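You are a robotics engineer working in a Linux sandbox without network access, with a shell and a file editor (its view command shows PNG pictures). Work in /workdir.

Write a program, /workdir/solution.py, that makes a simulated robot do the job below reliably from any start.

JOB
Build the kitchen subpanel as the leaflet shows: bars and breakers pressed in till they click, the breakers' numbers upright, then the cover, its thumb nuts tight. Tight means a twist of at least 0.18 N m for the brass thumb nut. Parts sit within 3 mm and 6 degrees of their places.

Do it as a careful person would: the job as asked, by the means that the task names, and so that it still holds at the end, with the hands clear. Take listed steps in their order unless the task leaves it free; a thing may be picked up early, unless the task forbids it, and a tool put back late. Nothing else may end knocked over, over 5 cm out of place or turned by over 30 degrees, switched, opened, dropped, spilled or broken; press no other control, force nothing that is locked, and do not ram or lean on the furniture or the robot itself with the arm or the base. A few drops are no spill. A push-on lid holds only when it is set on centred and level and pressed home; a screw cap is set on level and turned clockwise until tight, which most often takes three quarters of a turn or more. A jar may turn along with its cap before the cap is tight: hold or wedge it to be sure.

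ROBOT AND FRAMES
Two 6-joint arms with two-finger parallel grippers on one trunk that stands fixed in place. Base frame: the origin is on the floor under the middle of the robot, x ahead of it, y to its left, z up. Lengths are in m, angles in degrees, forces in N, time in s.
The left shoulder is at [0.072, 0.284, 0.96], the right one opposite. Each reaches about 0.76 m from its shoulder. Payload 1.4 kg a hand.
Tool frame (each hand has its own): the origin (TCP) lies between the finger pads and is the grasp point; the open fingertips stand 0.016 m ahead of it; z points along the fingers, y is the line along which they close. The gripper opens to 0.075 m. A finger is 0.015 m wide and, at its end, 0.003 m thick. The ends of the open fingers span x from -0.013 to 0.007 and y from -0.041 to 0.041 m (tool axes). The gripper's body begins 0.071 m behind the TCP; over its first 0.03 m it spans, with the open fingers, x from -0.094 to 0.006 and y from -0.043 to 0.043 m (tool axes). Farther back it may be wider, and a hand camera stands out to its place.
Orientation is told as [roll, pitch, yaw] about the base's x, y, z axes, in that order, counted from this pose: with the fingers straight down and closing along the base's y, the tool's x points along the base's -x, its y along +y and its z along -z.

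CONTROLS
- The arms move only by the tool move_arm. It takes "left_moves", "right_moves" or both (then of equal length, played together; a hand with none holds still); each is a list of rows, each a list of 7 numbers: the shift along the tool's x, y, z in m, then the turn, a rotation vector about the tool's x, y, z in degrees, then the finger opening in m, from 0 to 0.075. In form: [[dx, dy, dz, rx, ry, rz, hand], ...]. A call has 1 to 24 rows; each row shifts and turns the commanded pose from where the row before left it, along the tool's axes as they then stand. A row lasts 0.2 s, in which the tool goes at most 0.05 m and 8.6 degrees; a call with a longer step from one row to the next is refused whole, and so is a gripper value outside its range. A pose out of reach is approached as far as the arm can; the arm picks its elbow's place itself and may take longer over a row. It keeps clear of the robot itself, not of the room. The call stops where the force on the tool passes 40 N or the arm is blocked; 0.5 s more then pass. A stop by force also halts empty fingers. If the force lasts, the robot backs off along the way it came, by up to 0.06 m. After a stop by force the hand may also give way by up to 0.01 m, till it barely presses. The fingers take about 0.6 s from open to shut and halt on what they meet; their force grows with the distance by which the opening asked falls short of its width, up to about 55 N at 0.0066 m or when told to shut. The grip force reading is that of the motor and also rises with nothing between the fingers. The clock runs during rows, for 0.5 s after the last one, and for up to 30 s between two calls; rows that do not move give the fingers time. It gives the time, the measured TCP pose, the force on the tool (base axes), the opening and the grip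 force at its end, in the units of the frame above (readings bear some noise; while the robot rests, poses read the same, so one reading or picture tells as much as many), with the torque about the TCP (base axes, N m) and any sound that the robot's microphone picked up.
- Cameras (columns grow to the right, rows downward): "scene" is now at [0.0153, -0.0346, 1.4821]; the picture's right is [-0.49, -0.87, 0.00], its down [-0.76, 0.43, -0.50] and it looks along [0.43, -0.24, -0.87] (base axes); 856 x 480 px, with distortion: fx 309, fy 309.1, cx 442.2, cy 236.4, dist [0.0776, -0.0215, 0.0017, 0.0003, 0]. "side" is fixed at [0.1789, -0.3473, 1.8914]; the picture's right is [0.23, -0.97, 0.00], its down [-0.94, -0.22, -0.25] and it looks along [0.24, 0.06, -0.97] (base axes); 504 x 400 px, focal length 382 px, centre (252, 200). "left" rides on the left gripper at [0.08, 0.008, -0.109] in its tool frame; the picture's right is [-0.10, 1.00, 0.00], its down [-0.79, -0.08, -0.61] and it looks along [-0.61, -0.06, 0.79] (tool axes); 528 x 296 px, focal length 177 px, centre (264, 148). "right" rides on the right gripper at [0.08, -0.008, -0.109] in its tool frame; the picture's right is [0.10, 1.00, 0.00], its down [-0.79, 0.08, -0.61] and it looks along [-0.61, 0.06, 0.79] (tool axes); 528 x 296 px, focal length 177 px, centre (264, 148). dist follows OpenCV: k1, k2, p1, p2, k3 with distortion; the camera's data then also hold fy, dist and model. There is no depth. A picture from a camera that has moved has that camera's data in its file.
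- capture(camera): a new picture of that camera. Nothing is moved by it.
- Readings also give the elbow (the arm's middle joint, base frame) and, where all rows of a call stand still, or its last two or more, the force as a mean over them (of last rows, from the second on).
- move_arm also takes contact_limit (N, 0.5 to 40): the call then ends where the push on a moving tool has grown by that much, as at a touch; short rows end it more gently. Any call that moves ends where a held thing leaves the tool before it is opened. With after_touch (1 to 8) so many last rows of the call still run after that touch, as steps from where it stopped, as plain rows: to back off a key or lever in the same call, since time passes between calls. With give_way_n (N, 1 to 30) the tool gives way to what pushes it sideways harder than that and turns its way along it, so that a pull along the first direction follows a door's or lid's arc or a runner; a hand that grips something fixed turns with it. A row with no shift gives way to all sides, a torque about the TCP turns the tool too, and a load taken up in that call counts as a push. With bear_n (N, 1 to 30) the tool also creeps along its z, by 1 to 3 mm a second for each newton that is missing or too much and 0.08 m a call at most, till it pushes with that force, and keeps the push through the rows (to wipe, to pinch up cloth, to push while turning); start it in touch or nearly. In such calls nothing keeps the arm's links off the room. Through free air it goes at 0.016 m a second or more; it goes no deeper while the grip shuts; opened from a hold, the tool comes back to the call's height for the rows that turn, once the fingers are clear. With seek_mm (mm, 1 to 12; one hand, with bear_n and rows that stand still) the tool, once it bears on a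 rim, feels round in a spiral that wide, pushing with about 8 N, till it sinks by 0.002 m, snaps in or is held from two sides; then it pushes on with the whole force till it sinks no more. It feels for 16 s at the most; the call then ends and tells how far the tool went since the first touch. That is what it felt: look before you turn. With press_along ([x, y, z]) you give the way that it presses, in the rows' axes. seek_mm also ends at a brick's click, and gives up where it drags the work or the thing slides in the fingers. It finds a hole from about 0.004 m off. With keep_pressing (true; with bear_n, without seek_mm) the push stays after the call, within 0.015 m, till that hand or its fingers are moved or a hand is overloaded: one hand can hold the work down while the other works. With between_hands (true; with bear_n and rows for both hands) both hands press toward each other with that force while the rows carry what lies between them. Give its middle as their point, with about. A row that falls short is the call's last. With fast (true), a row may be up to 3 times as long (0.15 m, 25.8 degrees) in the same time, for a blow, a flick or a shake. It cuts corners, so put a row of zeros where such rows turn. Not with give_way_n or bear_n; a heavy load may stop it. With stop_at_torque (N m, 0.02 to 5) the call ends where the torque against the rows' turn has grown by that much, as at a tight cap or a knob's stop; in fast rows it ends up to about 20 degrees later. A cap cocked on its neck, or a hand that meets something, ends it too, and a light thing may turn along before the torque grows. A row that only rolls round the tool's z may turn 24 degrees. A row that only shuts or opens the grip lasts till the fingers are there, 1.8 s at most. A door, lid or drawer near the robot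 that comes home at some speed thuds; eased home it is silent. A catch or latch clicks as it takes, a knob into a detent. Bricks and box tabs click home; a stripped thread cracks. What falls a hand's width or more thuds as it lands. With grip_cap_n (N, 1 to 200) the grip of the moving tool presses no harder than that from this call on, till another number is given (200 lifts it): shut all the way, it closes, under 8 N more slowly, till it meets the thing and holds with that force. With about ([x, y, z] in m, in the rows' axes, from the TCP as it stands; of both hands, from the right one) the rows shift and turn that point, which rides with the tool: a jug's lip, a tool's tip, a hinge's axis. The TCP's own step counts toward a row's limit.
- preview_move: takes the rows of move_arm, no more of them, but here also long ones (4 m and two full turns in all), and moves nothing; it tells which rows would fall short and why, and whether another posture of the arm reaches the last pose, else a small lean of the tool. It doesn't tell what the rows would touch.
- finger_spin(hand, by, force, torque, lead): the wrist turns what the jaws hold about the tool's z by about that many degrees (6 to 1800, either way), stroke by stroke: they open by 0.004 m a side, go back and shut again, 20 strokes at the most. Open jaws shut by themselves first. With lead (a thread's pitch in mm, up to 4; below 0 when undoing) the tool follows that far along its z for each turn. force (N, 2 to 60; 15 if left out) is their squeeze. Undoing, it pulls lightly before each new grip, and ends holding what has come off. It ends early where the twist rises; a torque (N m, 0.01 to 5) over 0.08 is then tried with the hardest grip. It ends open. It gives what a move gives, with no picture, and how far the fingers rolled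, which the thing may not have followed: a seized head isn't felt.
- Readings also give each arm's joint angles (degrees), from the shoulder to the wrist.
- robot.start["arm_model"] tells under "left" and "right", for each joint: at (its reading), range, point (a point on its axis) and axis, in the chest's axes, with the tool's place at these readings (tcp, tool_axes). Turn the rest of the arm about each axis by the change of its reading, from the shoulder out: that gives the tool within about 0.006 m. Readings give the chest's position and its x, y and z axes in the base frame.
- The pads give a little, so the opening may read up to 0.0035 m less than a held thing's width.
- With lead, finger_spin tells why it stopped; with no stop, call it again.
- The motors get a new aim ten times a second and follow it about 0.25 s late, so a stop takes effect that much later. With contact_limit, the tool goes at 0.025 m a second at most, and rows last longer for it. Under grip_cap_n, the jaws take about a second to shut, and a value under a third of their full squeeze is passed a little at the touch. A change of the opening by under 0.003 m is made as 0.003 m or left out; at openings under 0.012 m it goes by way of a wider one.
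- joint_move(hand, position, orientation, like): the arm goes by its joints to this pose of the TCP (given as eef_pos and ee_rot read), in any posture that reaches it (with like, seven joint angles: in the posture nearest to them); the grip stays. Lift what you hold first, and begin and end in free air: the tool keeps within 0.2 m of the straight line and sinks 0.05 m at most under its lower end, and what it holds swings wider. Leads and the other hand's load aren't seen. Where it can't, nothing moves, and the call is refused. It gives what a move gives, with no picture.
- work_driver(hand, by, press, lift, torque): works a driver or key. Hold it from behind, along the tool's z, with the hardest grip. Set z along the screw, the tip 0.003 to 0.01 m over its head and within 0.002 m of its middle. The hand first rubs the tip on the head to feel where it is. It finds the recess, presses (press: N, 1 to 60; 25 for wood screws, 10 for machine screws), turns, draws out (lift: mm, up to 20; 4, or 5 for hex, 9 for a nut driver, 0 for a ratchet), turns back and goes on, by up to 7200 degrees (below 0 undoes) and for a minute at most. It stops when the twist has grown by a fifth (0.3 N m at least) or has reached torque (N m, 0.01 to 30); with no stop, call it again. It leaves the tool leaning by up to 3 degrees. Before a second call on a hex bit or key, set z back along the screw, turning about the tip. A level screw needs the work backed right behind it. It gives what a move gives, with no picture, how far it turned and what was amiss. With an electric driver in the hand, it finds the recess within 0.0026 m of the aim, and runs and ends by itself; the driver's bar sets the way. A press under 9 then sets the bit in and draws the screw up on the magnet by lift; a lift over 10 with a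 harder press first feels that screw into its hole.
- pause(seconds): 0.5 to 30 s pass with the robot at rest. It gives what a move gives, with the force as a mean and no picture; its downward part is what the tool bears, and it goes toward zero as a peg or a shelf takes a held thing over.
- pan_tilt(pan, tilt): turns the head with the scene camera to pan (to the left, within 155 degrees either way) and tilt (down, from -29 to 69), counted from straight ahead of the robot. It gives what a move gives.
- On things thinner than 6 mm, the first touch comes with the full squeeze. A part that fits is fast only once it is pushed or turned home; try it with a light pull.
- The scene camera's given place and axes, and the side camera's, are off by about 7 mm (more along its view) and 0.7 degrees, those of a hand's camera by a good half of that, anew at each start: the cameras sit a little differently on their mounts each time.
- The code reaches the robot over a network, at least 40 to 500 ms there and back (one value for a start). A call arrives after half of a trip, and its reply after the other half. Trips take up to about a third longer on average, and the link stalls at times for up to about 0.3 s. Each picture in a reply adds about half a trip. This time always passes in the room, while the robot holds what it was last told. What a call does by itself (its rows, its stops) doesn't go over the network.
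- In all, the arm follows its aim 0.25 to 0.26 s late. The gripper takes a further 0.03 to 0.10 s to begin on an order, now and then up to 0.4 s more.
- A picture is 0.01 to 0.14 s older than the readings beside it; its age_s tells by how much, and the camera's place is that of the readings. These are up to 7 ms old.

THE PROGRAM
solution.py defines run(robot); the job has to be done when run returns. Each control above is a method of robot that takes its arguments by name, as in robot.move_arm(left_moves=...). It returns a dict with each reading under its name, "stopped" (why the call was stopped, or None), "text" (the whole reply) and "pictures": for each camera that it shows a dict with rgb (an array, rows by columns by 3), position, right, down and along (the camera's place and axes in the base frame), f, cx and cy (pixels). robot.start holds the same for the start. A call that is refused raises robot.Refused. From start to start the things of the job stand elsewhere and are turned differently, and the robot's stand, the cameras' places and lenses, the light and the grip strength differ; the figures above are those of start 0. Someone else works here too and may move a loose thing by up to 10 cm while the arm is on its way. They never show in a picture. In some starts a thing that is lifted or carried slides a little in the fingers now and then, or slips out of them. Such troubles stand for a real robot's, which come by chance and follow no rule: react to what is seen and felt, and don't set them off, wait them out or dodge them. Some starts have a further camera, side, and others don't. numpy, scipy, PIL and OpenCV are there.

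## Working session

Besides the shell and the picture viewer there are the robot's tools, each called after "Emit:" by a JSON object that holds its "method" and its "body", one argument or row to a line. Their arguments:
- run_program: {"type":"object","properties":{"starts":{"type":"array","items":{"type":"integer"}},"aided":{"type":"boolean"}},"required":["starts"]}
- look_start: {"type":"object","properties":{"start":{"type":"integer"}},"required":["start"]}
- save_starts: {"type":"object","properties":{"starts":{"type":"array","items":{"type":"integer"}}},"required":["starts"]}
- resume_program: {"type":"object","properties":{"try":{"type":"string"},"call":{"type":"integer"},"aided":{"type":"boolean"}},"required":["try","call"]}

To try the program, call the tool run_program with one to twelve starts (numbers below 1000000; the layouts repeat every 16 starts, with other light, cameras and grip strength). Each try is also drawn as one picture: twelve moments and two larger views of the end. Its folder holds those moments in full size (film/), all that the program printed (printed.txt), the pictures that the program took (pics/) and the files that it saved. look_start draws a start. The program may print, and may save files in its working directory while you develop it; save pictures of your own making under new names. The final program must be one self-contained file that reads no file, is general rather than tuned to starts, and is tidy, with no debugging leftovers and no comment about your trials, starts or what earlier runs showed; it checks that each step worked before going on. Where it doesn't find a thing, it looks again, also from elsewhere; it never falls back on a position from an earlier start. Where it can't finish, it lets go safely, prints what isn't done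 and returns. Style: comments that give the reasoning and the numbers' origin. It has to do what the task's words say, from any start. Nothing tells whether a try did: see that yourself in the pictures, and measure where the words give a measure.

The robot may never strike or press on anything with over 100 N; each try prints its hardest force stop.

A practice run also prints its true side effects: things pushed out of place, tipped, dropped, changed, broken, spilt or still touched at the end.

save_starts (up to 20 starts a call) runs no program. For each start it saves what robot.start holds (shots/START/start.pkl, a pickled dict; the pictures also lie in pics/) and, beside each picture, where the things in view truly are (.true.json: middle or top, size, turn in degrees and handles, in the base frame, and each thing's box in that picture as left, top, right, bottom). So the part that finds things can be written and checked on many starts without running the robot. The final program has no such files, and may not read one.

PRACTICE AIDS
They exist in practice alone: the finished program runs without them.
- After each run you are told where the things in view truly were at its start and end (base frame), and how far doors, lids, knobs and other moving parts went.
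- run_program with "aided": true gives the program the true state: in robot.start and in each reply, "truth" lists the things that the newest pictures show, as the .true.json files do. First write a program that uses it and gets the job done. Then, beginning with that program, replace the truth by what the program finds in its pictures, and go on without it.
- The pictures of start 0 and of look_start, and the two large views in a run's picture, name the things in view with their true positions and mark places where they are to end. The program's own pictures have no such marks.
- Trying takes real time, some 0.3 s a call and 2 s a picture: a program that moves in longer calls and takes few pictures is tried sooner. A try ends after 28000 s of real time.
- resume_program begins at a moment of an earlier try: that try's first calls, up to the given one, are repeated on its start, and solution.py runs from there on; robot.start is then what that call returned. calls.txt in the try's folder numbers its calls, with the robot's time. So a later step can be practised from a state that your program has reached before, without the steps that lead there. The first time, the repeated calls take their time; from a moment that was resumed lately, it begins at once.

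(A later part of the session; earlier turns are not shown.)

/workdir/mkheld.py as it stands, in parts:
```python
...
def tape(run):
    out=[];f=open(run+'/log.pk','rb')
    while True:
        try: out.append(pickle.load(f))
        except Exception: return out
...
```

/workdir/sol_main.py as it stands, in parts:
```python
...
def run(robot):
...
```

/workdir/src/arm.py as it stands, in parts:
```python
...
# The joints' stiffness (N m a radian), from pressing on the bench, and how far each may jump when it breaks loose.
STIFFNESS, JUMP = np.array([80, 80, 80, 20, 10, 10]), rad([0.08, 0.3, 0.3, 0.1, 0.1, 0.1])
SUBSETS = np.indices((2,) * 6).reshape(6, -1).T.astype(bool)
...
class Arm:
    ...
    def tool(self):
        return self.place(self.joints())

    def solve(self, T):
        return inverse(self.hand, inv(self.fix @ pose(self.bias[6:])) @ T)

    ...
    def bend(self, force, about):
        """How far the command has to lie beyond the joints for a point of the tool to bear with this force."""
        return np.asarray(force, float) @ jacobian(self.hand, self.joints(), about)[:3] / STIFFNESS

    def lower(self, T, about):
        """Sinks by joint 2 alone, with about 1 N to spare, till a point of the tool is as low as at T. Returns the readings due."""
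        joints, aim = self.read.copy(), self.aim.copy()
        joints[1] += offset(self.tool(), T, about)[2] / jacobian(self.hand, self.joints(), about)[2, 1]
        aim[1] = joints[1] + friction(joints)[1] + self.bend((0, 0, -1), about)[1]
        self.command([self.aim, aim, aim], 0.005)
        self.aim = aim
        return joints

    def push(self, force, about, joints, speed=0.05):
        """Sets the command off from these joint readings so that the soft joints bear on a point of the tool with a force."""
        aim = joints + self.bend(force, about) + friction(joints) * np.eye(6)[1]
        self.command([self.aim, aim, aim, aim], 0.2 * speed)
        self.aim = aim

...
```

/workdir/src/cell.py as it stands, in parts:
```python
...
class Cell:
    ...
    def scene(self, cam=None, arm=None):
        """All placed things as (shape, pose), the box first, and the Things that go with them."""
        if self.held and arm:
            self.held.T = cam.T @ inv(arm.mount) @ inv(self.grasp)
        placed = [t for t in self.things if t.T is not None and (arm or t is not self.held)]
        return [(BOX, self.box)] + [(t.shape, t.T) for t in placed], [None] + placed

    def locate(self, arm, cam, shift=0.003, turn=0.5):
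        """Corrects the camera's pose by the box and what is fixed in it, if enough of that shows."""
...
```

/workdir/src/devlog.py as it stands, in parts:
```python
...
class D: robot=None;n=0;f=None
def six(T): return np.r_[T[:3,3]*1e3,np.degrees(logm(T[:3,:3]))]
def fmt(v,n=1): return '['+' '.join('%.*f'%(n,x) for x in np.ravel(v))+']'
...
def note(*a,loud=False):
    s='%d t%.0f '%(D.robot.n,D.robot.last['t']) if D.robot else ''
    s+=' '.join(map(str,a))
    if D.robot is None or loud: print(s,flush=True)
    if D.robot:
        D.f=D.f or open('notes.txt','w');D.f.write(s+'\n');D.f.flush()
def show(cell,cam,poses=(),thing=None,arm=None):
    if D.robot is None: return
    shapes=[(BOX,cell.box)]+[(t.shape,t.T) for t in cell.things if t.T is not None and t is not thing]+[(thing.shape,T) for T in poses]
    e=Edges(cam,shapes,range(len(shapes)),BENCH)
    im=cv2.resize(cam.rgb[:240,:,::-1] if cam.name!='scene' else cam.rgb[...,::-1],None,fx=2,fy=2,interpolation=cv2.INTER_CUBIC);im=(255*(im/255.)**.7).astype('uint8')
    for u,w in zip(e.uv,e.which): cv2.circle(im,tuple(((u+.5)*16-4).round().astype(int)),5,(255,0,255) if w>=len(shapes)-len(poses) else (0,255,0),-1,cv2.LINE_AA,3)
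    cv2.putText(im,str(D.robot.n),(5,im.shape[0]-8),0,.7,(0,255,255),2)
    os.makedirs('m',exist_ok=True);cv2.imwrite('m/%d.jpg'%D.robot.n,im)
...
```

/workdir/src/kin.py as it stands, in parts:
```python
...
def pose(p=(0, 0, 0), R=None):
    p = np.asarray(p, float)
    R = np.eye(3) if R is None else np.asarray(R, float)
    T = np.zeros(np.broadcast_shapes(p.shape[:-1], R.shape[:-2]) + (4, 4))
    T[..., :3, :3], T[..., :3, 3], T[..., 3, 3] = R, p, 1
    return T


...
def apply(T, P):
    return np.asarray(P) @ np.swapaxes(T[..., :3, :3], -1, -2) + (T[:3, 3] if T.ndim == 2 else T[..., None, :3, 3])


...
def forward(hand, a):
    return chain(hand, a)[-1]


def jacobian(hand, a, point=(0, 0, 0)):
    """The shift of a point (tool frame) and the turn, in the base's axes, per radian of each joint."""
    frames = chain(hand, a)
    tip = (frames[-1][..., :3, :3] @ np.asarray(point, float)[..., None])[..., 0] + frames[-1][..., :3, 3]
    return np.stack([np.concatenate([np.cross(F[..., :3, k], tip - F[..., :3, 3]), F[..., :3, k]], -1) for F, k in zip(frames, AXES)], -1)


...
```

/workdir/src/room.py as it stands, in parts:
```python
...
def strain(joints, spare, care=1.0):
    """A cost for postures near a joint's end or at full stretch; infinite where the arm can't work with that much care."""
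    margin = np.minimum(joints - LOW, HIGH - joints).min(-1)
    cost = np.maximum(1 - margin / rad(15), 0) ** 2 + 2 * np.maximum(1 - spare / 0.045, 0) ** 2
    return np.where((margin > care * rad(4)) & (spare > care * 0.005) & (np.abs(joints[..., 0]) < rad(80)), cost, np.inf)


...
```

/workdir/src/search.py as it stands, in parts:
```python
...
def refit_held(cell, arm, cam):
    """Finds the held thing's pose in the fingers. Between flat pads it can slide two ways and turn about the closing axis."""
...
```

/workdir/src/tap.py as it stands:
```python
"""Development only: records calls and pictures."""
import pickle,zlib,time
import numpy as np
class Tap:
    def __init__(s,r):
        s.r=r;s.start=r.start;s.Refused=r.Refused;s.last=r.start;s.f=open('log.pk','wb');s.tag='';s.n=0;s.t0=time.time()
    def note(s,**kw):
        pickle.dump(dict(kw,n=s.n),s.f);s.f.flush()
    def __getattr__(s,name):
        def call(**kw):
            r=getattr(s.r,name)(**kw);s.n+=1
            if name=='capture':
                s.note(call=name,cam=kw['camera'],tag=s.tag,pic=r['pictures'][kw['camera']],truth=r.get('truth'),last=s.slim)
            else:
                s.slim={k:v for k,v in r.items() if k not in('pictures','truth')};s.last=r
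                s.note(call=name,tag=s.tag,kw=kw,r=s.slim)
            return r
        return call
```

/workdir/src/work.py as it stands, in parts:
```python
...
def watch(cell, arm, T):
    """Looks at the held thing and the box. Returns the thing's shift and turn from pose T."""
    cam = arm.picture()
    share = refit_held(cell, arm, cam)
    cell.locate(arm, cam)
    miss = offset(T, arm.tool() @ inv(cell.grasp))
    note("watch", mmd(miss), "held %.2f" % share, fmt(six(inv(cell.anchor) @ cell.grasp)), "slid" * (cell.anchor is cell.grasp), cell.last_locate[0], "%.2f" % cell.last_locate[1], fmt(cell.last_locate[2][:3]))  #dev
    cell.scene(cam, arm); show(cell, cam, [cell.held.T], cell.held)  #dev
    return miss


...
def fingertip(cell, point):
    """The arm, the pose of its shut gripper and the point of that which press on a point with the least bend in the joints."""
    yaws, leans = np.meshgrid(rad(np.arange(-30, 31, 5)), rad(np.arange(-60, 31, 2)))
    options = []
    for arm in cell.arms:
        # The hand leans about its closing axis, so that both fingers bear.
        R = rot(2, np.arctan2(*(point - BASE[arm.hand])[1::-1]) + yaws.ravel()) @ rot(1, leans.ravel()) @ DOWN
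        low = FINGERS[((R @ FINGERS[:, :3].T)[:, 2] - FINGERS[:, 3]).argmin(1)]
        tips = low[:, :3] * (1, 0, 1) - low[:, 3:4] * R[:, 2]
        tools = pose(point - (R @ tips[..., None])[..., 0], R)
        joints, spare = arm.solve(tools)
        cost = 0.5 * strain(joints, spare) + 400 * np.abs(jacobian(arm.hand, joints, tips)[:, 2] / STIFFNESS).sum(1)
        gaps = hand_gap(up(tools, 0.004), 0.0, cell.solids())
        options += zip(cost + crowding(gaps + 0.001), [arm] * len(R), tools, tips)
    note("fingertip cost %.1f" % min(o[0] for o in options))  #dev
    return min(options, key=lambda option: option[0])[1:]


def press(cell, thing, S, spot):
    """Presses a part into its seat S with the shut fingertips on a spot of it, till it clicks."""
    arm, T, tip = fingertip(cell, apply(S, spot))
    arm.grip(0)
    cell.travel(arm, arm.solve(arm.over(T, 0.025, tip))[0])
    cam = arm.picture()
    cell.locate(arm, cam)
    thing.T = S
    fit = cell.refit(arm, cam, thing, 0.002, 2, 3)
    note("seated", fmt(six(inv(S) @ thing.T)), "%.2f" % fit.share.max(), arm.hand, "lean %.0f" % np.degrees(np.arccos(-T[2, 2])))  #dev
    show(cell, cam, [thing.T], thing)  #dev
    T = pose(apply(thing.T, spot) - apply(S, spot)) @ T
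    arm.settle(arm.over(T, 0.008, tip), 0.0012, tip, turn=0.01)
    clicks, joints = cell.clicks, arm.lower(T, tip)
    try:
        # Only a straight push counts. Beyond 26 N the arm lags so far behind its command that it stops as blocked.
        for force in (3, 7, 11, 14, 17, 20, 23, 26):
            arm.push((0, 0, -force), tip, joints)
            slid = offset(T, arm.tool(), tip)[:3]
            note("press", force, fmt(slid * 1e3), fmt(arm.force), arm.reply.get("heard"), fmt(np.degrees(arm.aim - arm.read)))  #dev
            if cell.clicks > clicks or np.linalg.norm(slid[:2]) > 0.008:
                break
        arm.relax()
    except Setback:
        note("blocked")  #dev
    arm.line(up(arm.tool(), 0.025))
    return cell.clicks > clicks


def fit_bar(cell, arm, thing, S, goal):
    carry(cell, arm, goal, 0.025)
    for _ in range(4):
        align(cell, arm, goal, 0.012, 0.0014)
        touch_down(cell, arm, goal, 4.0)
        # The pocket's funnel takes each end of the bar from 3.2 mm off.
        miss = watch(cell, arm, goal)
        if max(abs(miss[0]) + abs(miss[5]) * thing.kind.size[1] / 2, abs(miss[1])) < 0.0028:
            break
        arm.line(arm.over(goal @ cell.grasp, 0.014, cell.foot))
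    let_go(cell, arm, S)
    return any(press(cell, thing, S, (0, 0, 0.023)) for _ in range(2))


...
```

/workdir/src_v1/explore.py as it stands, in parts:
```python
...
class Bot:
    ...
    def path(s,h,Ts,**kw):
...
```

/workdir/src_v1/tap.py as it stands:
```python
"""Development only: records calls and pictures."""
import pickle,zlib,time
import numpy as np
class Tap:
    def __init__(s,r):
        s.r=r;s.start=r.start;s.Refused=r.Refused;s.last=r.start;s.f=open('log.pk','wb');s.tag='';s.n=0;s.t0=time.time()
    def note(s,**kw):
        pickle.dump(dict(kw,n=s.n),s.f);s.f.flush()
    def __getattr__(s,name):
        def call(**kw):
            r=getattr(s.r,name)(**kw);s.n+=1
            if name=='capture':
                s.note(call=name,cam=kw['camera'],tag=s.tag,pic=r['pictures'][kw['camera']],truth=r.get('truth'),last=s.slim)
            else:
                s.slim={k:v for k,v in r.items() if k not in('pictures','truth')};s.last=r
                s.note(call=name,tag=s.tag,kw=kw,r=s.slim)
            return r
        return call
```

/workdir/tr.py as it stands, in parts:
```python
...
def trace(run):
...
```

```bash
cd /workdir && cat > t3.py <<'E'
import sys;sys.path[:0]=['/workdir/src','/workdir']
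from tr import *
import re,glob
out=[]
for run in('023_start12','023_start2','023_start5','025_start12'):
    ns=[int(l.split()[0]) for l in open(f'runs/{run}/notes.txt') if ' press ' in l]
    R={r[0]:r for r in trace(run)};K={e['n']:e['kw'] for e in dev.tape(run) if e['call']=='move_arm'};first=None
    for n in ns:
        if n-1 not in ns: first=n
        if n+1 in ns: continue
        r=R[n];h=r[1];lag=(r[3]-r[4])-(R[first][3]-R[first][4])+rad([0,1.6,.8,0,0,0])
        d=six(inv(forward(h,r[4]))@forward(h,r[4]+lag))
        nx=R[n+1];M=np.array(K[n+1][h+'_moves']);up_=(r[6][:3,:3]@M[0,:3])[2]>0
        st=nx[7]['stopped'] or (R[n+2][7]['stopped'] if n+2 in R and not up_ else None)
        out.append((np.linalg.norm(d[3:]),run[9:],n,fmt(np.degrees(lag)),'%.0f mm %.1f deg'%(np.linalg.norm(d[:3]),np.linalg.norm(d[3:])),'next up' if up_ else 'next down',(st or '')[11:17]))
for o in sorted(out)[8::2]: print(*o[1:])
E
python t3.py
```

```text
12 128 [0.3 3.8 2.0 4.1 -0.2 -0.0] 73 mm 9.9 deg next down row 6 
2 787 [0.8 8.8 3.7 -1.4 2.0 -0.5] 102 mm 11.4 deg next up 
12 924 [0.7 9.7 4.4 -2.2 2.2 -0.6] 114 mm 12.1 deg next down row 4 
5 1144 [1.0 10.0 5.2 -3.0 2.9 -0.7] 120 mm 12.6 deg next down row 4 
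5 1185 [1.1 9.9 5.5 -3.1 2.9 -0.9] 122 mm 12.7 deg next down row 4 
5 890 [1.0 9.7 5.9 -3.3 2.9 -0.7] 122 mm 12.7 deg next down row 4 
5 1108 [1.0 9.9 5.4 -2.8 3.0 -0.8] 121 mm 12.8 deg next down row 4 
5 1051 [1.0 10.0 5.3 -2.8 2.9 -0.8] 122 mm 12.9 deg next down row 4 
5 2392 [-0.9 9.9 4.4 -1.3 -1.9 0.5] 116 mm 13.1 deg next down row 4 
5 2616 [-0.8 9.9 4.3 -1.3 -2.2 0.6] 116 mm 13.1 deg next down row 4 
5 921 [1.1 10.5 4.6 -2.2 2.7 -0.7] 124 mm 13.3 deg next down row 4 
5 2734 [-0.8 9.9 4.5 -1.3 -2.2 0.8] 117 mm 13.4 deg next down row 4 
2 1219 [1.1 9.6 5.4 -1.8 2.4 -0.7] 122 mm 13.5 deg next down row 4 
5 2445 [-0.9 9.5 5.2 -1.5 -2.3 0.6] 119 mm 13.6 deg next down row 4 
5 2659 [-0.8 9.9 4.4 -0.9 -1.9 0.5] 118 mm 13.6 deg next down row 4 
12 1021 [1.0 10.3 4.7 -1.6 2.7 -0.7] 123 mm 13.8 deg next up 
2 1706 [-1.1 11.2 3.4 -1.0 -2.9 0.9] 124 mm 13.9 deg next down row 4 
5 3107 [1.2 9.7 4.7 -0.6 3.2 -1.0] 124 mm 14.2 deg next down row 4 
2 1761 [-1.0 10.5 4.3 -0.9 -2.7 1.1] 123 mm 14.3 deg next down row 3 
5 2903 [1.1 10.3 3.6 0.3 2.9 -0.8] 125 mm 14.6 deg next down row 4 
5 2321 [-1.1 10.0 4.7 -0.2 -3.0 1.0] 126 mm 14.9 deg next down row 4 
12 1496 [-1.0 9.4 4.2 1.1 -2.9 1.0] 123 mm 15.1 deg next down row 4 
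5 2088 [-1.1 10.1 4.7 0.1 -2.8 0.8] 128 mm 15.2 deg next down row 4 
5 2251 [-1.3 9.9 5.0 0.2 -2.6 1.0] 128 mm 15.4 deg next down row 4 
2 637 [1.1 9.1 4.9 1.3 2.3 -0.7] 126 mm 15.5 deg next down row 4 
5 574 [1.3 9.5 5.7 0.6 3.6 -1.0] 136 mm 16.4 deg next down row 4 
12 1349 [-1.1 9.8 3.8 2.5 -2.9 1.2] 130 mm 16.5 deg next down row 4 
12 1421 [-1.2 10.7 3.9 1.7 -3.3 1.1] 134 mm 16.7 deg next down row 3 
5 257 [1.5 10.9 2.9 2.3 3.5 -0.9] 135 mm 16.7 deg next down row 4 
5 408 [1.4 10.1 4.6 1.6 3.6 -1.0] 136 mm 16.8 deg next down row 4 
5 532 [1.4 9.7 5.4 1.3 3.4 -1.1] 138 mm 16.9 deg next down row 4 
5 662 [1.3 10.2 4.4 1.8 3.7 -1.0] 136 mm 16.9 deg next down row 4 
2 471 [1.3 10.8 4.0 1.9 2.9 -1.0] 138 mm 17.0 deg next down row 3 
5 449 [1.4 10.1 4.8 1.7 3.4 -1.1] 139 mm 17.1 deg next down row 4 
12 807 [1.3 9.7 5.3 1.8 2.9 -1.0] 137 mm 17.2 deg next down row 4 
2 417 [1.4 9.7 6.1 1.2 3.0 -0.8] 140 mm 17.3 deg next down row 3 
12 763 [1.2 10.3 4.6 2.1 3.0 -1.0] 139 mm 17.4 deg next down row 4 
12 483 [1.2 10.8 3.5 2.8 3.2 -0.9] 138 mm 17.5 deg next down row 4 
12 527 [1.2 10.1 5.2 1.8 3.2 -1.0] 140 mm 17.5 deg next down row 4 
12 582 [1.0 10.6 4.3 2.5 3.1 -0.9] 141 mm 17.8 deg next down row 4 
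2 582 [1.3 10.9 3.8 2.8 2.7 -0.9] 140 mm 17.9 deg next down row 3 
5 1884 [-1.4 9.2 5.1 3.7 -0.7 -0.1] 147 mm 18.1 deg next up 
5 89 [-0.7 8.4 3.8 6.3 -1.4 0.5] 143 mm 18.6 deg next down row 5 
5 1940 [1.4 9.4 5.0 4.5 3.8 -1.0] 151 mm 19.4 deg next down row 5 
```

```bash
cd /workdir && python - <<'E'
p='src/arm.py';s=open(p).read()
s=s.replace("np.array([80, 80, 80, 20, 10, 10])","np.array([85, 80, 80, 11.5, 11.5, 11])")
s=s.replace("with about 1 N to spare","with 0.5 N to spare").replace("self.bend((0, 0, -1), about)[1]","self.bend((0, 0, -0.5), about)[1]")
open(p,'w').write(s)
p='src/work.py';s=open(p).read()
s=s.replace('''        cost = 0.5 * strain(joints, spare) + 400 * np.abs(jacobian(arm.hand, joints, tips)[:, 2] / STIFFNESS).sum(1)
''','''        bends = np.abs(jacobian(arm.hand, joints, tips)[:, 2] / STIFFNESS)
        cost = strain(joints, spare) + 300 * bends.max(1) + 200 * bends.sum(1) + 400 * bends[:, 4:].sum(1) + np.where(spare > 0.011, 0, 9)
''')
s=s.replace('''def press(cell, thing, S, spot):
    """Presses a part into its seat S with the shut fingertips on a spot of it, till it clicks."""
    arm, T, tip = fingertip(cell, apply(S, spot))
''','''def press(cell, thing, S, spot, slant=0.0):
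    """Presses a part into its seat S with the shut fingertips on a spot of it, till it clicks.

    The push has to aim at the middle of the part's foot. Slanting it outward, by slant at most, spares joint 4."""
    arm, T, tip = fingertip(cell, apply(S, spot))
    outward = (T[:3, 3] - BASE[arm.hand]) * (1, 1, 0)
    outward /= np.linalg.norm(outward)
    J = jacobian(arm.hand, arm.solve(T)[0], tip)[:3] / STIFFNESS
    way = np.clip((J[2, 3] - J[2, 1]) / (outward @ J[:, 3]), 0, slant) * outward - (0, 0, 1)
    T = pose(-spot[2] * way * (1, 1, 0)) @ T
''')
s=s.replace('''        # Only a straight push counts. Beyond 26 N the arm lags so far behind its command that it stops as blocked.
        for force in (3, 7, 11, 14, 17, 20, 23, 26):
            arm.push((0, 0, -force), tip, joints)
''','''        # At about 11 degrees of bend in a joint the arm stops as blocked.
        most = rad(10.5) / np.abs(arm.bend(way, tip)).max()
        for force in most * np.array([0.12, 0.3, 0.45, 0.6, 0.7, 0.8, 0.9, 1]):
            arm.push(force * way, tip, joints)
''').replace('note("press", force,','note("press", "%.1f" % force, fmt(way, 2),')
s=s.replace("press(cell, thing, S, (0, 0, 0.023))","press(cell, thing, S, (0, 0, 0.023), 0.17)")
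s=s.replace('''    share = refit_held(cell, arm, cam)
    cell.locate(arm, cam)
''','''    gripped, share = cell.anchor, refit_held(cell, arm, cam)
    cell.locate(arm, cam)
''').replace('''fmt(six(inv(cell.anchor) @ cell.grasp)), "slid" * (cell.anchor is cell.grasp)''','''fmt(six(inv(gripped) @ cell.grasp)), "slid" * (cell.anchor is not gripped)''')
open(p,'w').write(s)
p='src/devlog.py';s=open(p).read()
s=s.replace("def show(",'''def truly(C,thing,T):
    """truth minus belief (mm), box-relative, for the nearest true thing of that kind in the last picture"""
    tr=getattr(D.robot,'truth',None) if D.robot else None
    if not tr: return ''
    bx=TRUEBOX(C);m=apply(bx@inv(C.box)@T,thing.kind.middle)
    c=[np.array(t['middle'])-m for t in tr if thing.name.split()[0] in t['name'] and 'middle' in t]
    return 'T'+fmt(min(c,key=np.linalg.norm)*1e3) if c else ''
def TRUEBOX(C): return pose((.55,0,.73)) if np.linalg.norm(C.box[:2,3]-(.55,0))<.017 else C.box
def show(''')
open(p,'w').write(s)
p='src/tap.py';s=open(p).read()
s=s.replace("            if name=='capture':\n","            if name=='capture':\n                s.truth=r.get('truth')\n").replace("s.tag='';","s.tag='';s.truth=None;")
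open(p,'w').write(s)
p='src/work.py';s=open(p).read()
s=s.replace('''cell.last_locate[0], "%.2f" % cell.last_locate[1], fmt(cell.last_locate[2][:3]))  #dev
    cell.scene(cam, arm); show''','''cell.last_locate[0], "%.2f" % cell.last_locate[1], truly(cell, cell.held, arm.tool() @ inv(cell.grasp)))  #dev
    cell.scene(cam, arm); show''')
s=s.replace('''"lean %.0f" % np.degrees(np.arccos(-T[2, 2])))  #dev''','''"lean %.0f" % np.degrees(np.arccos(-T[2, 2])), truly(cell, thing, thing.T))  #dev''')
open(p,'w').write(s)
E
cat shots/12/pics/000_scene.true.json 2>/dev/null | head -c 600 || ls shots/12
```

```text
{"time_s": 0.0, "things": [{"name": "grey subpanel cover", "centre": [0.493, 0.314, 0.74], "size": [0.3, 0.2, 0.02], "yaw": 1.0, "tilt": 0, "foot_top_z": [0.73, 0.75], "box": [227, 178, 331, 301]}, {"name": "red breaker", "centre": [0.501, -0.294, 0.742], "size": [0.025, 0.076, 0.069], "yaw": -111.0, "tilt": 90, "foot_top_z": [0.73, 0.755], "box": [539, 201, 574, 235]}, {"name": "blue breaker", "centre": [0.383, -0.263, 0.764], "size": [0.025, 0.076, 0.069], "yaw": -91.0, "tilt": 0, "foot_top_z": [0.73, 0.799], "box": [543, 239, 568, 280]}, {"name": "white breaker", "centre": [0.489, -0.21, 0.
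```

Emit:
{"method": "resume_program", "body": {
  "try": "023_start12",
  "call": 39,
  "aided": true
}}

```text
start 12: the program ran to its end; ended at 266 s after 150 calls; force stops 0; side effects: none; picture: runs/026_start12/film.png
truly, at the start (base frame, m): grey subpanel cover middle [0.493, 0.314, 0.74], turned 1.0 degrees; red breaker middle [0.501, -0.294, 0.742], turned -111.0 degrees; blue breaker middle [0.383, -0.263, 0.764], turned -91.0 degrees; white breaker middle [0.489, -0.21, 0.742], turned -164.0 degrees; wide green breaker middle [0.685, -0.214, 0.755], turned 123.0 degrees; red breaker middle [0.38, -0.22, 0.764], turned -92.0 degrees; red breaker middle [0.311, -0.377, 0.742], turned -176.0 degrees; blue breaker middle [0.486, -0.414, 0.742], turned 26.0 degrees; white breaker middle [0.632, -0.44, 0.742], turned -54.0 degrees; blue breaker middle [0.384, -0.339, 0.742], turned -24.0 degrees; short neutral bar middle [0.391, 0.161, 0.737], turned 167.0 degrees; short neutral bar middle [0.412, -0.004, 0.742], turned -108.0 degrees; long brass ground bar middle [0.345, -0.021, 0.737], turned 64.0 degrees; brass thumb nut middle [0.364, 0.065, 0.738], turned -123.0 degrees; brass thumb nut middle [0.335, -0.168, 0.738], turned 171.0 degrees; brass thumb nut middle [0.318, 0.141, 0.738], turned 97.0 degrees
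truly, at the end (base frame, m): grey subpanel cover middle [0.493, 0.314, 0.74], turned 1.0 degrees; red breaker middle [0.501, -0.294, 0.742], turned -111.0 degrees; blue breaker middle [0.383, -0.263, 0.764], turned -91.0 degrees; white breaker middle [0.489, -0.21, 0.742], turned -164.0 degrees; wide green breaker middle [0.685, -0.214, 0.755], turned 123.0 degrees; red breaker middle [0.38, -0.22, 0.764], turned -92.0 degrees; red breaker middle [0.311, -0.377, 0.742], turned -176.0 degrees; blue breaker middle [0.486, -0.414, 0.742], turned 26.0 degrees; white breaker middle [0.632, -0.44, 0.742], turned -54.0 degrees; blue breaker middle [0.384, -0.339, 0.742], turned -24.0 degrees; short neutral bar middle [0.391, 0.161, 0.737], turned 167.0 degrees; short neutral bar middle [0.412, -0.004, 0.742], turned -108.0 degrees; long brass ground bar middle [0.612, 0.0, 0.766], turned 90.0 degrees; brass thumb nut middle [0.364, 0.065, 0.738], turned -123.0 degrees; brass thumb nut middle [0.335, -0.168, 0.738], turned 171.0 degrees; brass thumb nut middle [0.318, 0.141, 0.738], turned 97.0 degrees
189 t266 0 ground bar FAILED
```

```bash
cd /workdir && ls && ls src runs && wc -l src/*.py && cat cfg.json && cat sol_main.py
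```

```text
__pycache__
ba0.py
boxfits.pkl
boxfits2.pkl
boxfits3.pkl
brkviews.pkl
cfg.json
data
dev.py
fingers.pkl
fitbox.py
fitbrk.py
h1.npy
h2.npy
mkdata.py
mkheld.py
mm.py
mont.py
mounts.pkl
nn.py
o1
o2
pics
pl.py
runs
shots
sol_main.py
sol_press.py
solution.py
src
src_v1
start0
t1.py
t2.py
t3.py
t_kin.py
tdet.py
theld.py
tplan.py
tpress.py
tr.py
tri.pkl
up.py
v
vdet.py
zoom.py
runs:
002_start15
003_start15
004_start0
005_start0
005_start15
006_start15
007_start15
008_start0
009_start8
009_start9
010_start0
010_start1
010_start10
010_start11
010_start12
010_start2
010_start3
010_start4
010_start5
010_start6
010_start7
010_start9
011_start0
012_start0
013_start0
014_start13
014_start14
015_start1
015_start5
016_start1
017_start1
018_start1
019_start1
020_start1
021_start1
022_start1
023_start12
023_start2
023_start5
024_start12
025_start12
026_start12

src:
__pycache__
arm.py
cam.py
cell.py
colours.py
devlog.py
edges.py
explore.py
grips.py
hand.py
kin.py
lab.py
parts.py
plan.py
room.py
search.py
shapes.py
tap.py
work.py
   212 src/arm.py
    43 src/cam.py
   137 src/cell.py
   148 src/colours.py
    48 src/devlog.py
   148 src/edges.py
    69 src/explore.py
    71 src/grips.py
    58 src/hand.py
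   115 src/kin.py
    64 src/lab.py
    48 src/parts.py
   108 src/plan.py
   126 src/room.py
   201 src/search.py
   126 src/shapes.py
    19 src/tap.py
   300 src/work.py
  2041 total
{"resume":["023_start12",39],"until":12}
import sys,os,pickle,traceback
os.environ['OPENBLAS_NUM_THREADS']='1'
sys.path[:0]=['/workdir/src','/workdir']
from work import *
from tap import Tap
import json
def run(robot):
    cv2.setNumThreads(1)
    cfg=json.load(open('/workdir/cfg.json'))
    D.robot=robot=Tap(robot)
    if robot.start['t']>0: C=restore(robot,*cfg['resume'])
    else:
        C=Cell(robot);begin(C)
        note('missing',[t.name for t in C.things if t.T is None])
    try:
        for k,(name,S) in enumerate(LEAFLET[:cfg['until']]):
            if any(t.home and np.linalg.norm((t.T-C.box@S)[:3,3])<.005 for t in C.things): continue
            if not install(C,name,C.box@S):
                note(k,name,'FAILED',loud=True)
                if cfg.get('stop',1): break
    except Exception: note(traceback.format_exc()[-600:],loud=True)
    save(C,'end')
```

```bash
cd /workdir && cat src/work.py
```

```text
from plan import *


def widest(cell, thing, tools, width, most=0.02):
    """The widest opening, up to most beyond the thing's width, at which the gripper keeps clear at these poses."""
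    openings = np.minimum(width + np.arange(most, 0.005, -0.002), 0.075)
    gaps = [hand_gap(np.array(tools), opening, cell.solids(thing)[1:]).min() for opening in openings]
    return openings[np.argmax(np.minimum(gaps, 0.004) + 0.3 * openings)]


def approach(cell, thing, T, width, opening):
    """The pose just clear of a thing from which the gripper has the most room on its way to the grasp T."""
    ways = np.array([mix * np.array([0, 0, 1]) - (1 - mix) * T[:3, 2] for mix in (1, 0.67, 0.33, 0)])
    ways = pose(ways[:, None] / np.linalg.norm(ways, axis=1)[:, None, None] * np.arange(0.004, 0.041, 0.004)[:, None]) @ T
    way = max(ways, key=lambda tools: np.minimum(hand_gap(tools, opening, cell.solids()[1:]), 0.008).sum())
    clear = hand_gap(way, max(width - 0.008, 0), [(thing.kind.blocks, thing.T)]) > 0.006
    return way[max(clear.argmax(), 2) if clear.any() else -1]


def look_closely(cell, arm, thing):
    """Brings the map of a thing and its neighbours, and the tool's place among them, up to date."""
    cam = arm.picture()
    located = cell.locate(arm, cam)
    if not examine(cell, arm, cam, thing):
        thing.sure = False
        if not examine(cell, arm, cam, thing, 0.13):
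            return False
    # That the thing rests on the bench tells the camera's height and tilt, also where the box is out of sight.
    shapes, things = cell.scene(cam, arm)
    k = things.index(thing)
    fit = Fit(cam, shapes, [k, 0] if located else [k], [k], diagonal(loose(0.002, 0.3), planar(thing.T, 0.003, rad(2))), BENCH, False)
    thing.T = fit.things[k][1]
    arm.believe(cam.T)
    note("close", "located" if located else "", cell.last_locate[0], "%.2f" % cell.last_locate[1], fmt(cell.last_locate[2][:3]), fmt(fit.x[:3] * 1e3))  #dev
    for other in cell.things:
        if other is not thing and other.T is not None and not other.home and np.linalg.norm(other.middle - thing.middle) < 0.13:
            old = other.T
            if cell.refit(arm, cam, other, 0.003, 3).share.max() < 0.45:
                other.T = old
    return True


def take(cell, arm, thing, g):
    """Picks a thing up with its grasp number g. Returns False if a look shows that the plan no longer holds."""
    G, width, planned = thing.kind.tools[g], thing.kind.widths[g], thing.T
    arm.grip(widest(cell, thing, [planned @ G], width))
    cell.travel(arm, arm.solve(lookout(planned @ G))[0])
    if not look_closely(cell, arm, thing):
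        cell.phantoms.append((thing.name, thing.middle))
        look_again(cell, arm, thing, thing.middle)
        return False
    thing.T = min(thing.T @ thing.kind.turns, key=lambda T: np.linalg.norm(T - planned))
    T = thing.T @ G
    opening = widest(cell, thing, [T], width)
    if (np.linalg.norm((T - planned @ G)[:3, 3]) > 0.015 or np.linalg.norm((T - planned @ G)[:3, :3]) > 0.3
            or not np.isfinite(strain(*arm.solve(T), 0.5)) or hand_gap(T[None], opening, cell.solids(thing)[1:])[0] < 0):
        note("replan", fmt(six(inv(planned) @ thing.T)), strain(*arm.solve(T), 0.5))  #dev
        return False
    arm.grip(opening)
    hover = approach(cell, thing, T, width, opening)
    arm.line(hover, speed=0.06)
    arm.settle(hover, 0.0018, PAD, tries=3)
    arm.line(T, speed=0.04)
    miss = arm.settle(T, 0.0018, PAD, 0.8)
    if miss < 0.005:
        arm.grip(0)
    note("gripped", fmt(six(inv(T) @ arm.tool())), "w %.1f of %.1f, open %.0f" % (arm.width * 1e3, width * 1e3, opening * 1e3), fmt((hover - T)[:3, 3] * 1e3, 0))  #dev
    # The pads give by up to 3.5 mm.
    if not -0.005 < arm.width - width < 0.002:
        thing.sure = False
        arm.grip(opening)
        arm.line(hover, lookout(T))
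        return False
    # The pads have turned and pushed the thing's faces into line with their own.
    off = inv(T) @ arm.tool()
    cell.held, arm.load = thing, arm.width
    cell.grasp = cell.anchor = G @ pose(off[:3, 3] * (1, 0, 1), rot(1, logm(off[:3, :3])[1]))
    arm.line(up(arm.tool(), 0.03))
    return True


def watch(cell, arm, T):
    """Looks at the held thing and the box. Returns the thing's shift and turn from pose T."""
    cam = arm.picture()
    gripped, share = cell.anchor, refit_held(cell, arm, cam)
    cell.locate(arm, cam)
    miss = offset(T, arm.tool() @ inv(cell.grasp))
    note("watch", mmd(miss), "held %.2f" % share, fmt(six(inv(gripped) @ cell.grasp)), "slid" * (cell.anchor is not gripped), cell.last_locate[0], "%.2f" % cell.last_locate[1], truly(cell, cell.held, arm.tool() @ inv(cell.grasp)))  #dev
    cell.scene(cam, arm); show(cell, cam, [cell.held.T], cell.held)  #dev
    return miss


def align(cell, arm, T, height, within, turn=0.03, tries=5):
    """Brings the held thing to where it will sink by this height to pose T, by pictures of it and of the box."""
    for k in range(tries + 1):
        hover = arm.over(T @ cell.grasp, height, cell.foot)
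        if k and arm.settle(hover, within, cell.foot, turn=turn, tries=0) < within:
            return True
        if k < tries:
            arm.settle(hover, 0.7 * within, cell.foot, turn=turn)
            watch(cell, arm, hover @ inv(cell.grasp))
    return False


def carry(cell, arm, T, height):
    """Takes the held thing to about this height over pose T."""
    cell.travel(arm, arm.solve(arm.over(T @ cell.grasp, height, cell.foot))[0])
    watch(cell, arm, T)


def touch_down(cell, arm, T, force):
    """Lowers the held thing to pose T and lets it bear with a force. Returns its shift and turn from T."""
    joints = arm.lower(T @ cell.grasp, cell.foot)
    pre = offset(T, arm.tool() @ inv(cell.grasp))  #dev
    arm.push((0, 0, -force), cell.foot, joints)
    mid = offset(T, arm.tool() @ inv(cell.grasp))  #dev
    arm.relax()
    note("down", mmd(pre), mmd(mid), mmd(offset(T, arm.tool() @ inv(cell.grasp))))  #dev
    return offset(T, arm.tool() @ inv(cell.grasp))


def let_go(cell, arm, T):
    """Opens the fingers on the held thing, which comes to rest at T, and draws the hand away."""
    thing, tool, width = cell.held, arm.tool(), arm.width + 0.001
    opening = widest(cell, thing, [tool], width, 0.014)
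    arm.grip(opening)
    cell.held, thing.T = None, T
    arm.line(approach(cell, thing, tool, width, opening), lookout(tool), speed=0.06)


def put_down(cell, arm, T):
    """Sets the held thing on the bench at pose T."""
    carry(cell, arm, T, 0.03)
    hover = arm.over(T @ cell.grasp, 0.012, cell.foot)
    arm.settle(hover, 0.003, cell.foot, turn=0.06)
    let_go(cell, arm, pose(touch_down(cell, arm, T, 2.0)[:3] * (1, 1, 0)) @ T)


def fingertip(cell, point):
    """The arm, the pose of its shut gripper and the point of that which press on a point with the least bend in the joints."""
    yaws, leans = np.meshgrid(rad(np.arange(-30, 31, 5)), rad(np.arange(-60, 31, 2)))
    options = []
    for arm in cell.arms:
        # The hand leans about its closing axis, so that both fingers bear.
        R = rot(2, np.arctan2(*(point - BASE[arm.hand])[1::-1]) + yaws.ravel()) @ rot(1, leans.ravel()) @ DOWN
        low = FINGERS[((R @ FINGERS[:, :3].T)[:, 2] - FINGERS[:, 3]).argmin(1)]
        tips = low[:, :3] * (1, 0, 1) - low[:, 3:4] * R[:, 2]
        tools = pose(point - (R @ tips[..., None])[..., 0], R)
        joints, spare = arm.solve(tools)
        bends = np.abs(jacobian(arm.hand, joints, tips)[:, 2] / STIFFNESS)
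        cost = strain(joints, spare) + 300 * bends.max(1) + 200 * bends.sum(1) + 400 * bends[:, 4:].sum(1) + np.where(spare > 0.011, 0, 9)
        gaps = hand_gap(up(tools, 0.004), 0.0, cell.solids())
        options += zip(cost + crowding(gaps + 0.001), [arm] * len(R), tools, tips)
    note("fingertip cost %.1f" % min(o[0] for o in options))  #dev
    return min(options, key=lambda option: option[0])[1:]


def press(cell, thing, S, spot, slant=0.0):
    """Presses a part into its seat S with the shut fingertips on a spot of it, till it clicks.

    The push has to aim at the middle of the part's foot. Slanting it outward, by slant at most, spares joint 4."""
    arm, T, tip = fingertip(cell, apply(S, spot))
    outward = (T[:3, 3] - BASE[arm.hand]) * (1, 1, 0)
    outward /= np.linalg.norm(outward)
    J = jacobian(arm.hand, arm.solve(T)[0], tip)[:3] / STIFFNESS
    way = np.clip((J[2, 3] - J[2, 1]) / (outward @ J[:, 3]), 0, slant) * outward - (0, 0, 1)
    T = pose(-spot[2] * way * (1, 1, 0)) @ T
    arm.grip(0)
    cell.travel(arm, arm.solve(arm.over(T, 0.025, tip))[0])
    cam = arm.picture()
    cell.locate(arm, cam)
    thing.T = S
    fit = cell.refit(arm, cam, thing, 0.002, 2, 3)
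    note("seated", fmt(six(inv(S) @ thing.T)), "%.2f" % fit.share.max(), arm.hand, "lean %.0f" % np.degrees(np.arccos(-T[2, 2])), truly(cell, thing, thing.T))  #dev
    show(cell, cam, [thing.T], thing)  #dev
    T = pose(apply(thing.T, spot) - apply(S, spot)) @ T
    arm.settle(arm.over(T, 0.008, tip), 0.0012, tip, turn=0.01)
    clicks, joints = cell.clicks, arm.lower(T, tip)
    try:
        # At about 11 degrees of bend in a joint the arm stops as blocked.
        most = rad(10.5) / np.abs(arm.bend(way, tip)).max()
        for force in most * np.array([0.12, 0.3, 0.45, 0.6, 0.7, 0.8, 0.9, 1]):
            arm.push(force * way, tip, joints)
            slid = offset(T, arm.tool(), tip)[:3]
            note("press", "%.1f" % force, fmt(way, 2), fmt(slid * 1e3), fmt(arm.force), arm.reply.get("heard"), fmt(np.degrees(arm.aim - arm.read)))  #dev
            if cell.clicks > clicks or np.linalg.norm(slid[:2]) > 0.008:
                break
        arm.relax()
    except Setback:
        note("blocked")  #dev
    arm.line(up(arm.tool(), 0.025))
    return cell.clicks > clicks


def fit_bar(cell, arm, thing, S, goal):
    carry(cell, arm, goal, 0.025)
    for _ in range(4):
        align(cell, arm, goal, 0.012, 0.0014)
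        touch_down(cell, arm, goal, 4.0)
        # The pocket's funnel takes each end of the bar from 3.2 mm off.
        miss = watch(cell, arm, goal)
        if max(abs(miss[0]) + abs(miss[5]) * thing.kind.size[1] / 2, abs(miss[1])) < 0.0028:
            break
        arm.line(arm.over(goal @ cell.grasp, 0.014, cell.foot))
    let_go(cell, arm, S)
    return any(press(cell, thing, S, (0, 0, 0.023), 0.17) for _ in range(2))


def fit_breaker(cell, arm, thing, S, goal):
    """A breaker's neighbours leave it 0.8 mm. So it goes in rolled: low edge first, then sliding down one of them."""
    half, top = thing.kind.size[1] / 2, 0.0603
    sides = [np.sign(y) for y in ((inv(S) @ t.T)[1, 3] for t in cell.things if t.home and "breaker" in t.name) if abs(y) < half + 0.03]
    side, solids = sides[0] if sides else 0, cell.solids()
    free = next(h for h in np.arange(0, 0.02, 0.001) if hand_gap(up(S, h)[None] @ cell.grasp, arm.width + 0.008, solids)[0] > 0.001)
    edge = pose((0, side * half, 0))

    def rolled(depth, roll, gap=0.0):
        """The pose with the low edge so deep under the neighbour's top, and the face so far from that one's edge."""
        return S @ pose((0, side * (0.0008 - gap - depth * np.tan(rad(roll))), top - depth)) @ edge @ pose((0, 0, 0), rot(0, -side * rad(roll))) @ inv(edge)

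    if sides:
        low, toward = apply(inv(cell.grasp), edge[:3, 3]), side * S[:3, 1]
        carry(cell, arm, rolled(0.004, 7, 0.003), 0.03)
        for _ in range(4):
            align(cell, arm, rolled(0.004, 7, 0.003), 0.017, 0.0013, 0.04)
            arm.lower(rolled(0.004, 7, 0.003) @ cell.grasp, low)
            note("edge down", fmt(six(inv(rolled(0.004, 7, 0.003)) @ arm.tool() @ inv(cell.grasp))))  #dev
            arm.line(rolled(0.006, 7) @ cell.grasp, speed=0.01, touch=True, bend=arm.bend(2 * toward - (0, 0, 0.5), low))
            note("edge across", fmt(six(inv(rolled(0.006, 7)) @ arm.tool() @ inv(cell.grasp))))  #dev
            arm.line(*[rolled(*step) @ cell.grasp for step in ((0.009, 2.5), (0.02, 2), (0.028, 1))], speed=0.02, touch=True,
                     bend=arm.bend(toward - (0, 0, 1), low))
            miss = offset(rolled(0.028, 1), arm.tool() @ inv(cell.grasp))
            note("between", mmd(miss))  #dev
            if miss[2] < 0.007:
                break
            arm.line(arm.over(rolled(0.004, 7, 0.003) @ cell.grasp, 0.02, low), speed=0.05)
    else:
        carry(cell, arm, S, 0.04)
        align(cell, arm, S, 0.022, 0.0014)
    if sides:
        arm.line(arm.over(up(S, free) @ cell.grasp, 0.005, cell.foot), speed=0.03)
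        watch(cell, arm, up(S, free))
        align(cell, arm, up(S, free), 0.005, 0.002, 0.01, 2)
    touch_down(cell, arm, up(S, free), 2.0)
    watch(cell, arm, up(S, free))  #dev
    let_go(cell, arm, S)
    return any(press(cell, thing, S, (0.003, 0, top)) for _ in range(2))


def recover(cell, arm, origin):
    """Frees the hand after a setback: what it has lost is looked for, and what it holds goes back to its origin."""
    thing = cell.held
    if thing and arm.width < arm.load - 0.004:
        where, cell.held = arm.tool()[:3, 3], None
        thing.T, arm.load = None, 0.0
        arm.line(up(arm.tool(), 0.04))
        look_again(cell, arm, thing, where)
    else:
        arm.line(up(arm.tool(), 0.04))
        if thing:
            put_down(cell, arm, origin)


def install(cell, name, S):
    """Brings one part of this name to its seat S, planning anew after every step."""
    goals, fees = goals_for(name, S)
    for _ in range(12):
        options = [(*plan(cell, t, goals, fees), t) for t in cell.things if t.name == name and not t.home and t.T is not None]
        cost, steps, thing = min(options, key=lambda option: option[0], default=(0, None, None))
        if steps is None:
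            return False
        note("plan", name, "%.1f" % cost, desc(thing, steps))  #dev
        save(cell, name)  #dev
        arm, g, thing.T, goal = steps[0]
        try:
            if take(cell, arm, thing, g):
                origin = thing.T
                if len(steps) > 1:
                    put_down(cell, arm, goal)
                elif FITTERS[name.split()[-1]](cell, arm, thing, S, goal):
                    thing.T, thing.home = S, True
                    return True
                else:
                    return False
        except Setback as setback:
            note("SETBACK", name, setback, loud=True)  #dev
            recover(cell, arm, steps[0][2])
    return False


FITTERS = dict(bar=fit_bar, breaker=fit_breaker)
STOCK = [name for name in TELLTALE for part, _ in LEAFLET if part == name]


def begin(cell):
    cell.things = [Thing(name) for name in STOCK]
    cams = [find_box(cell)]
    for arm in cell.arms:
        cams += cell.calibrate(arm)
    survey(cell, cams)
```

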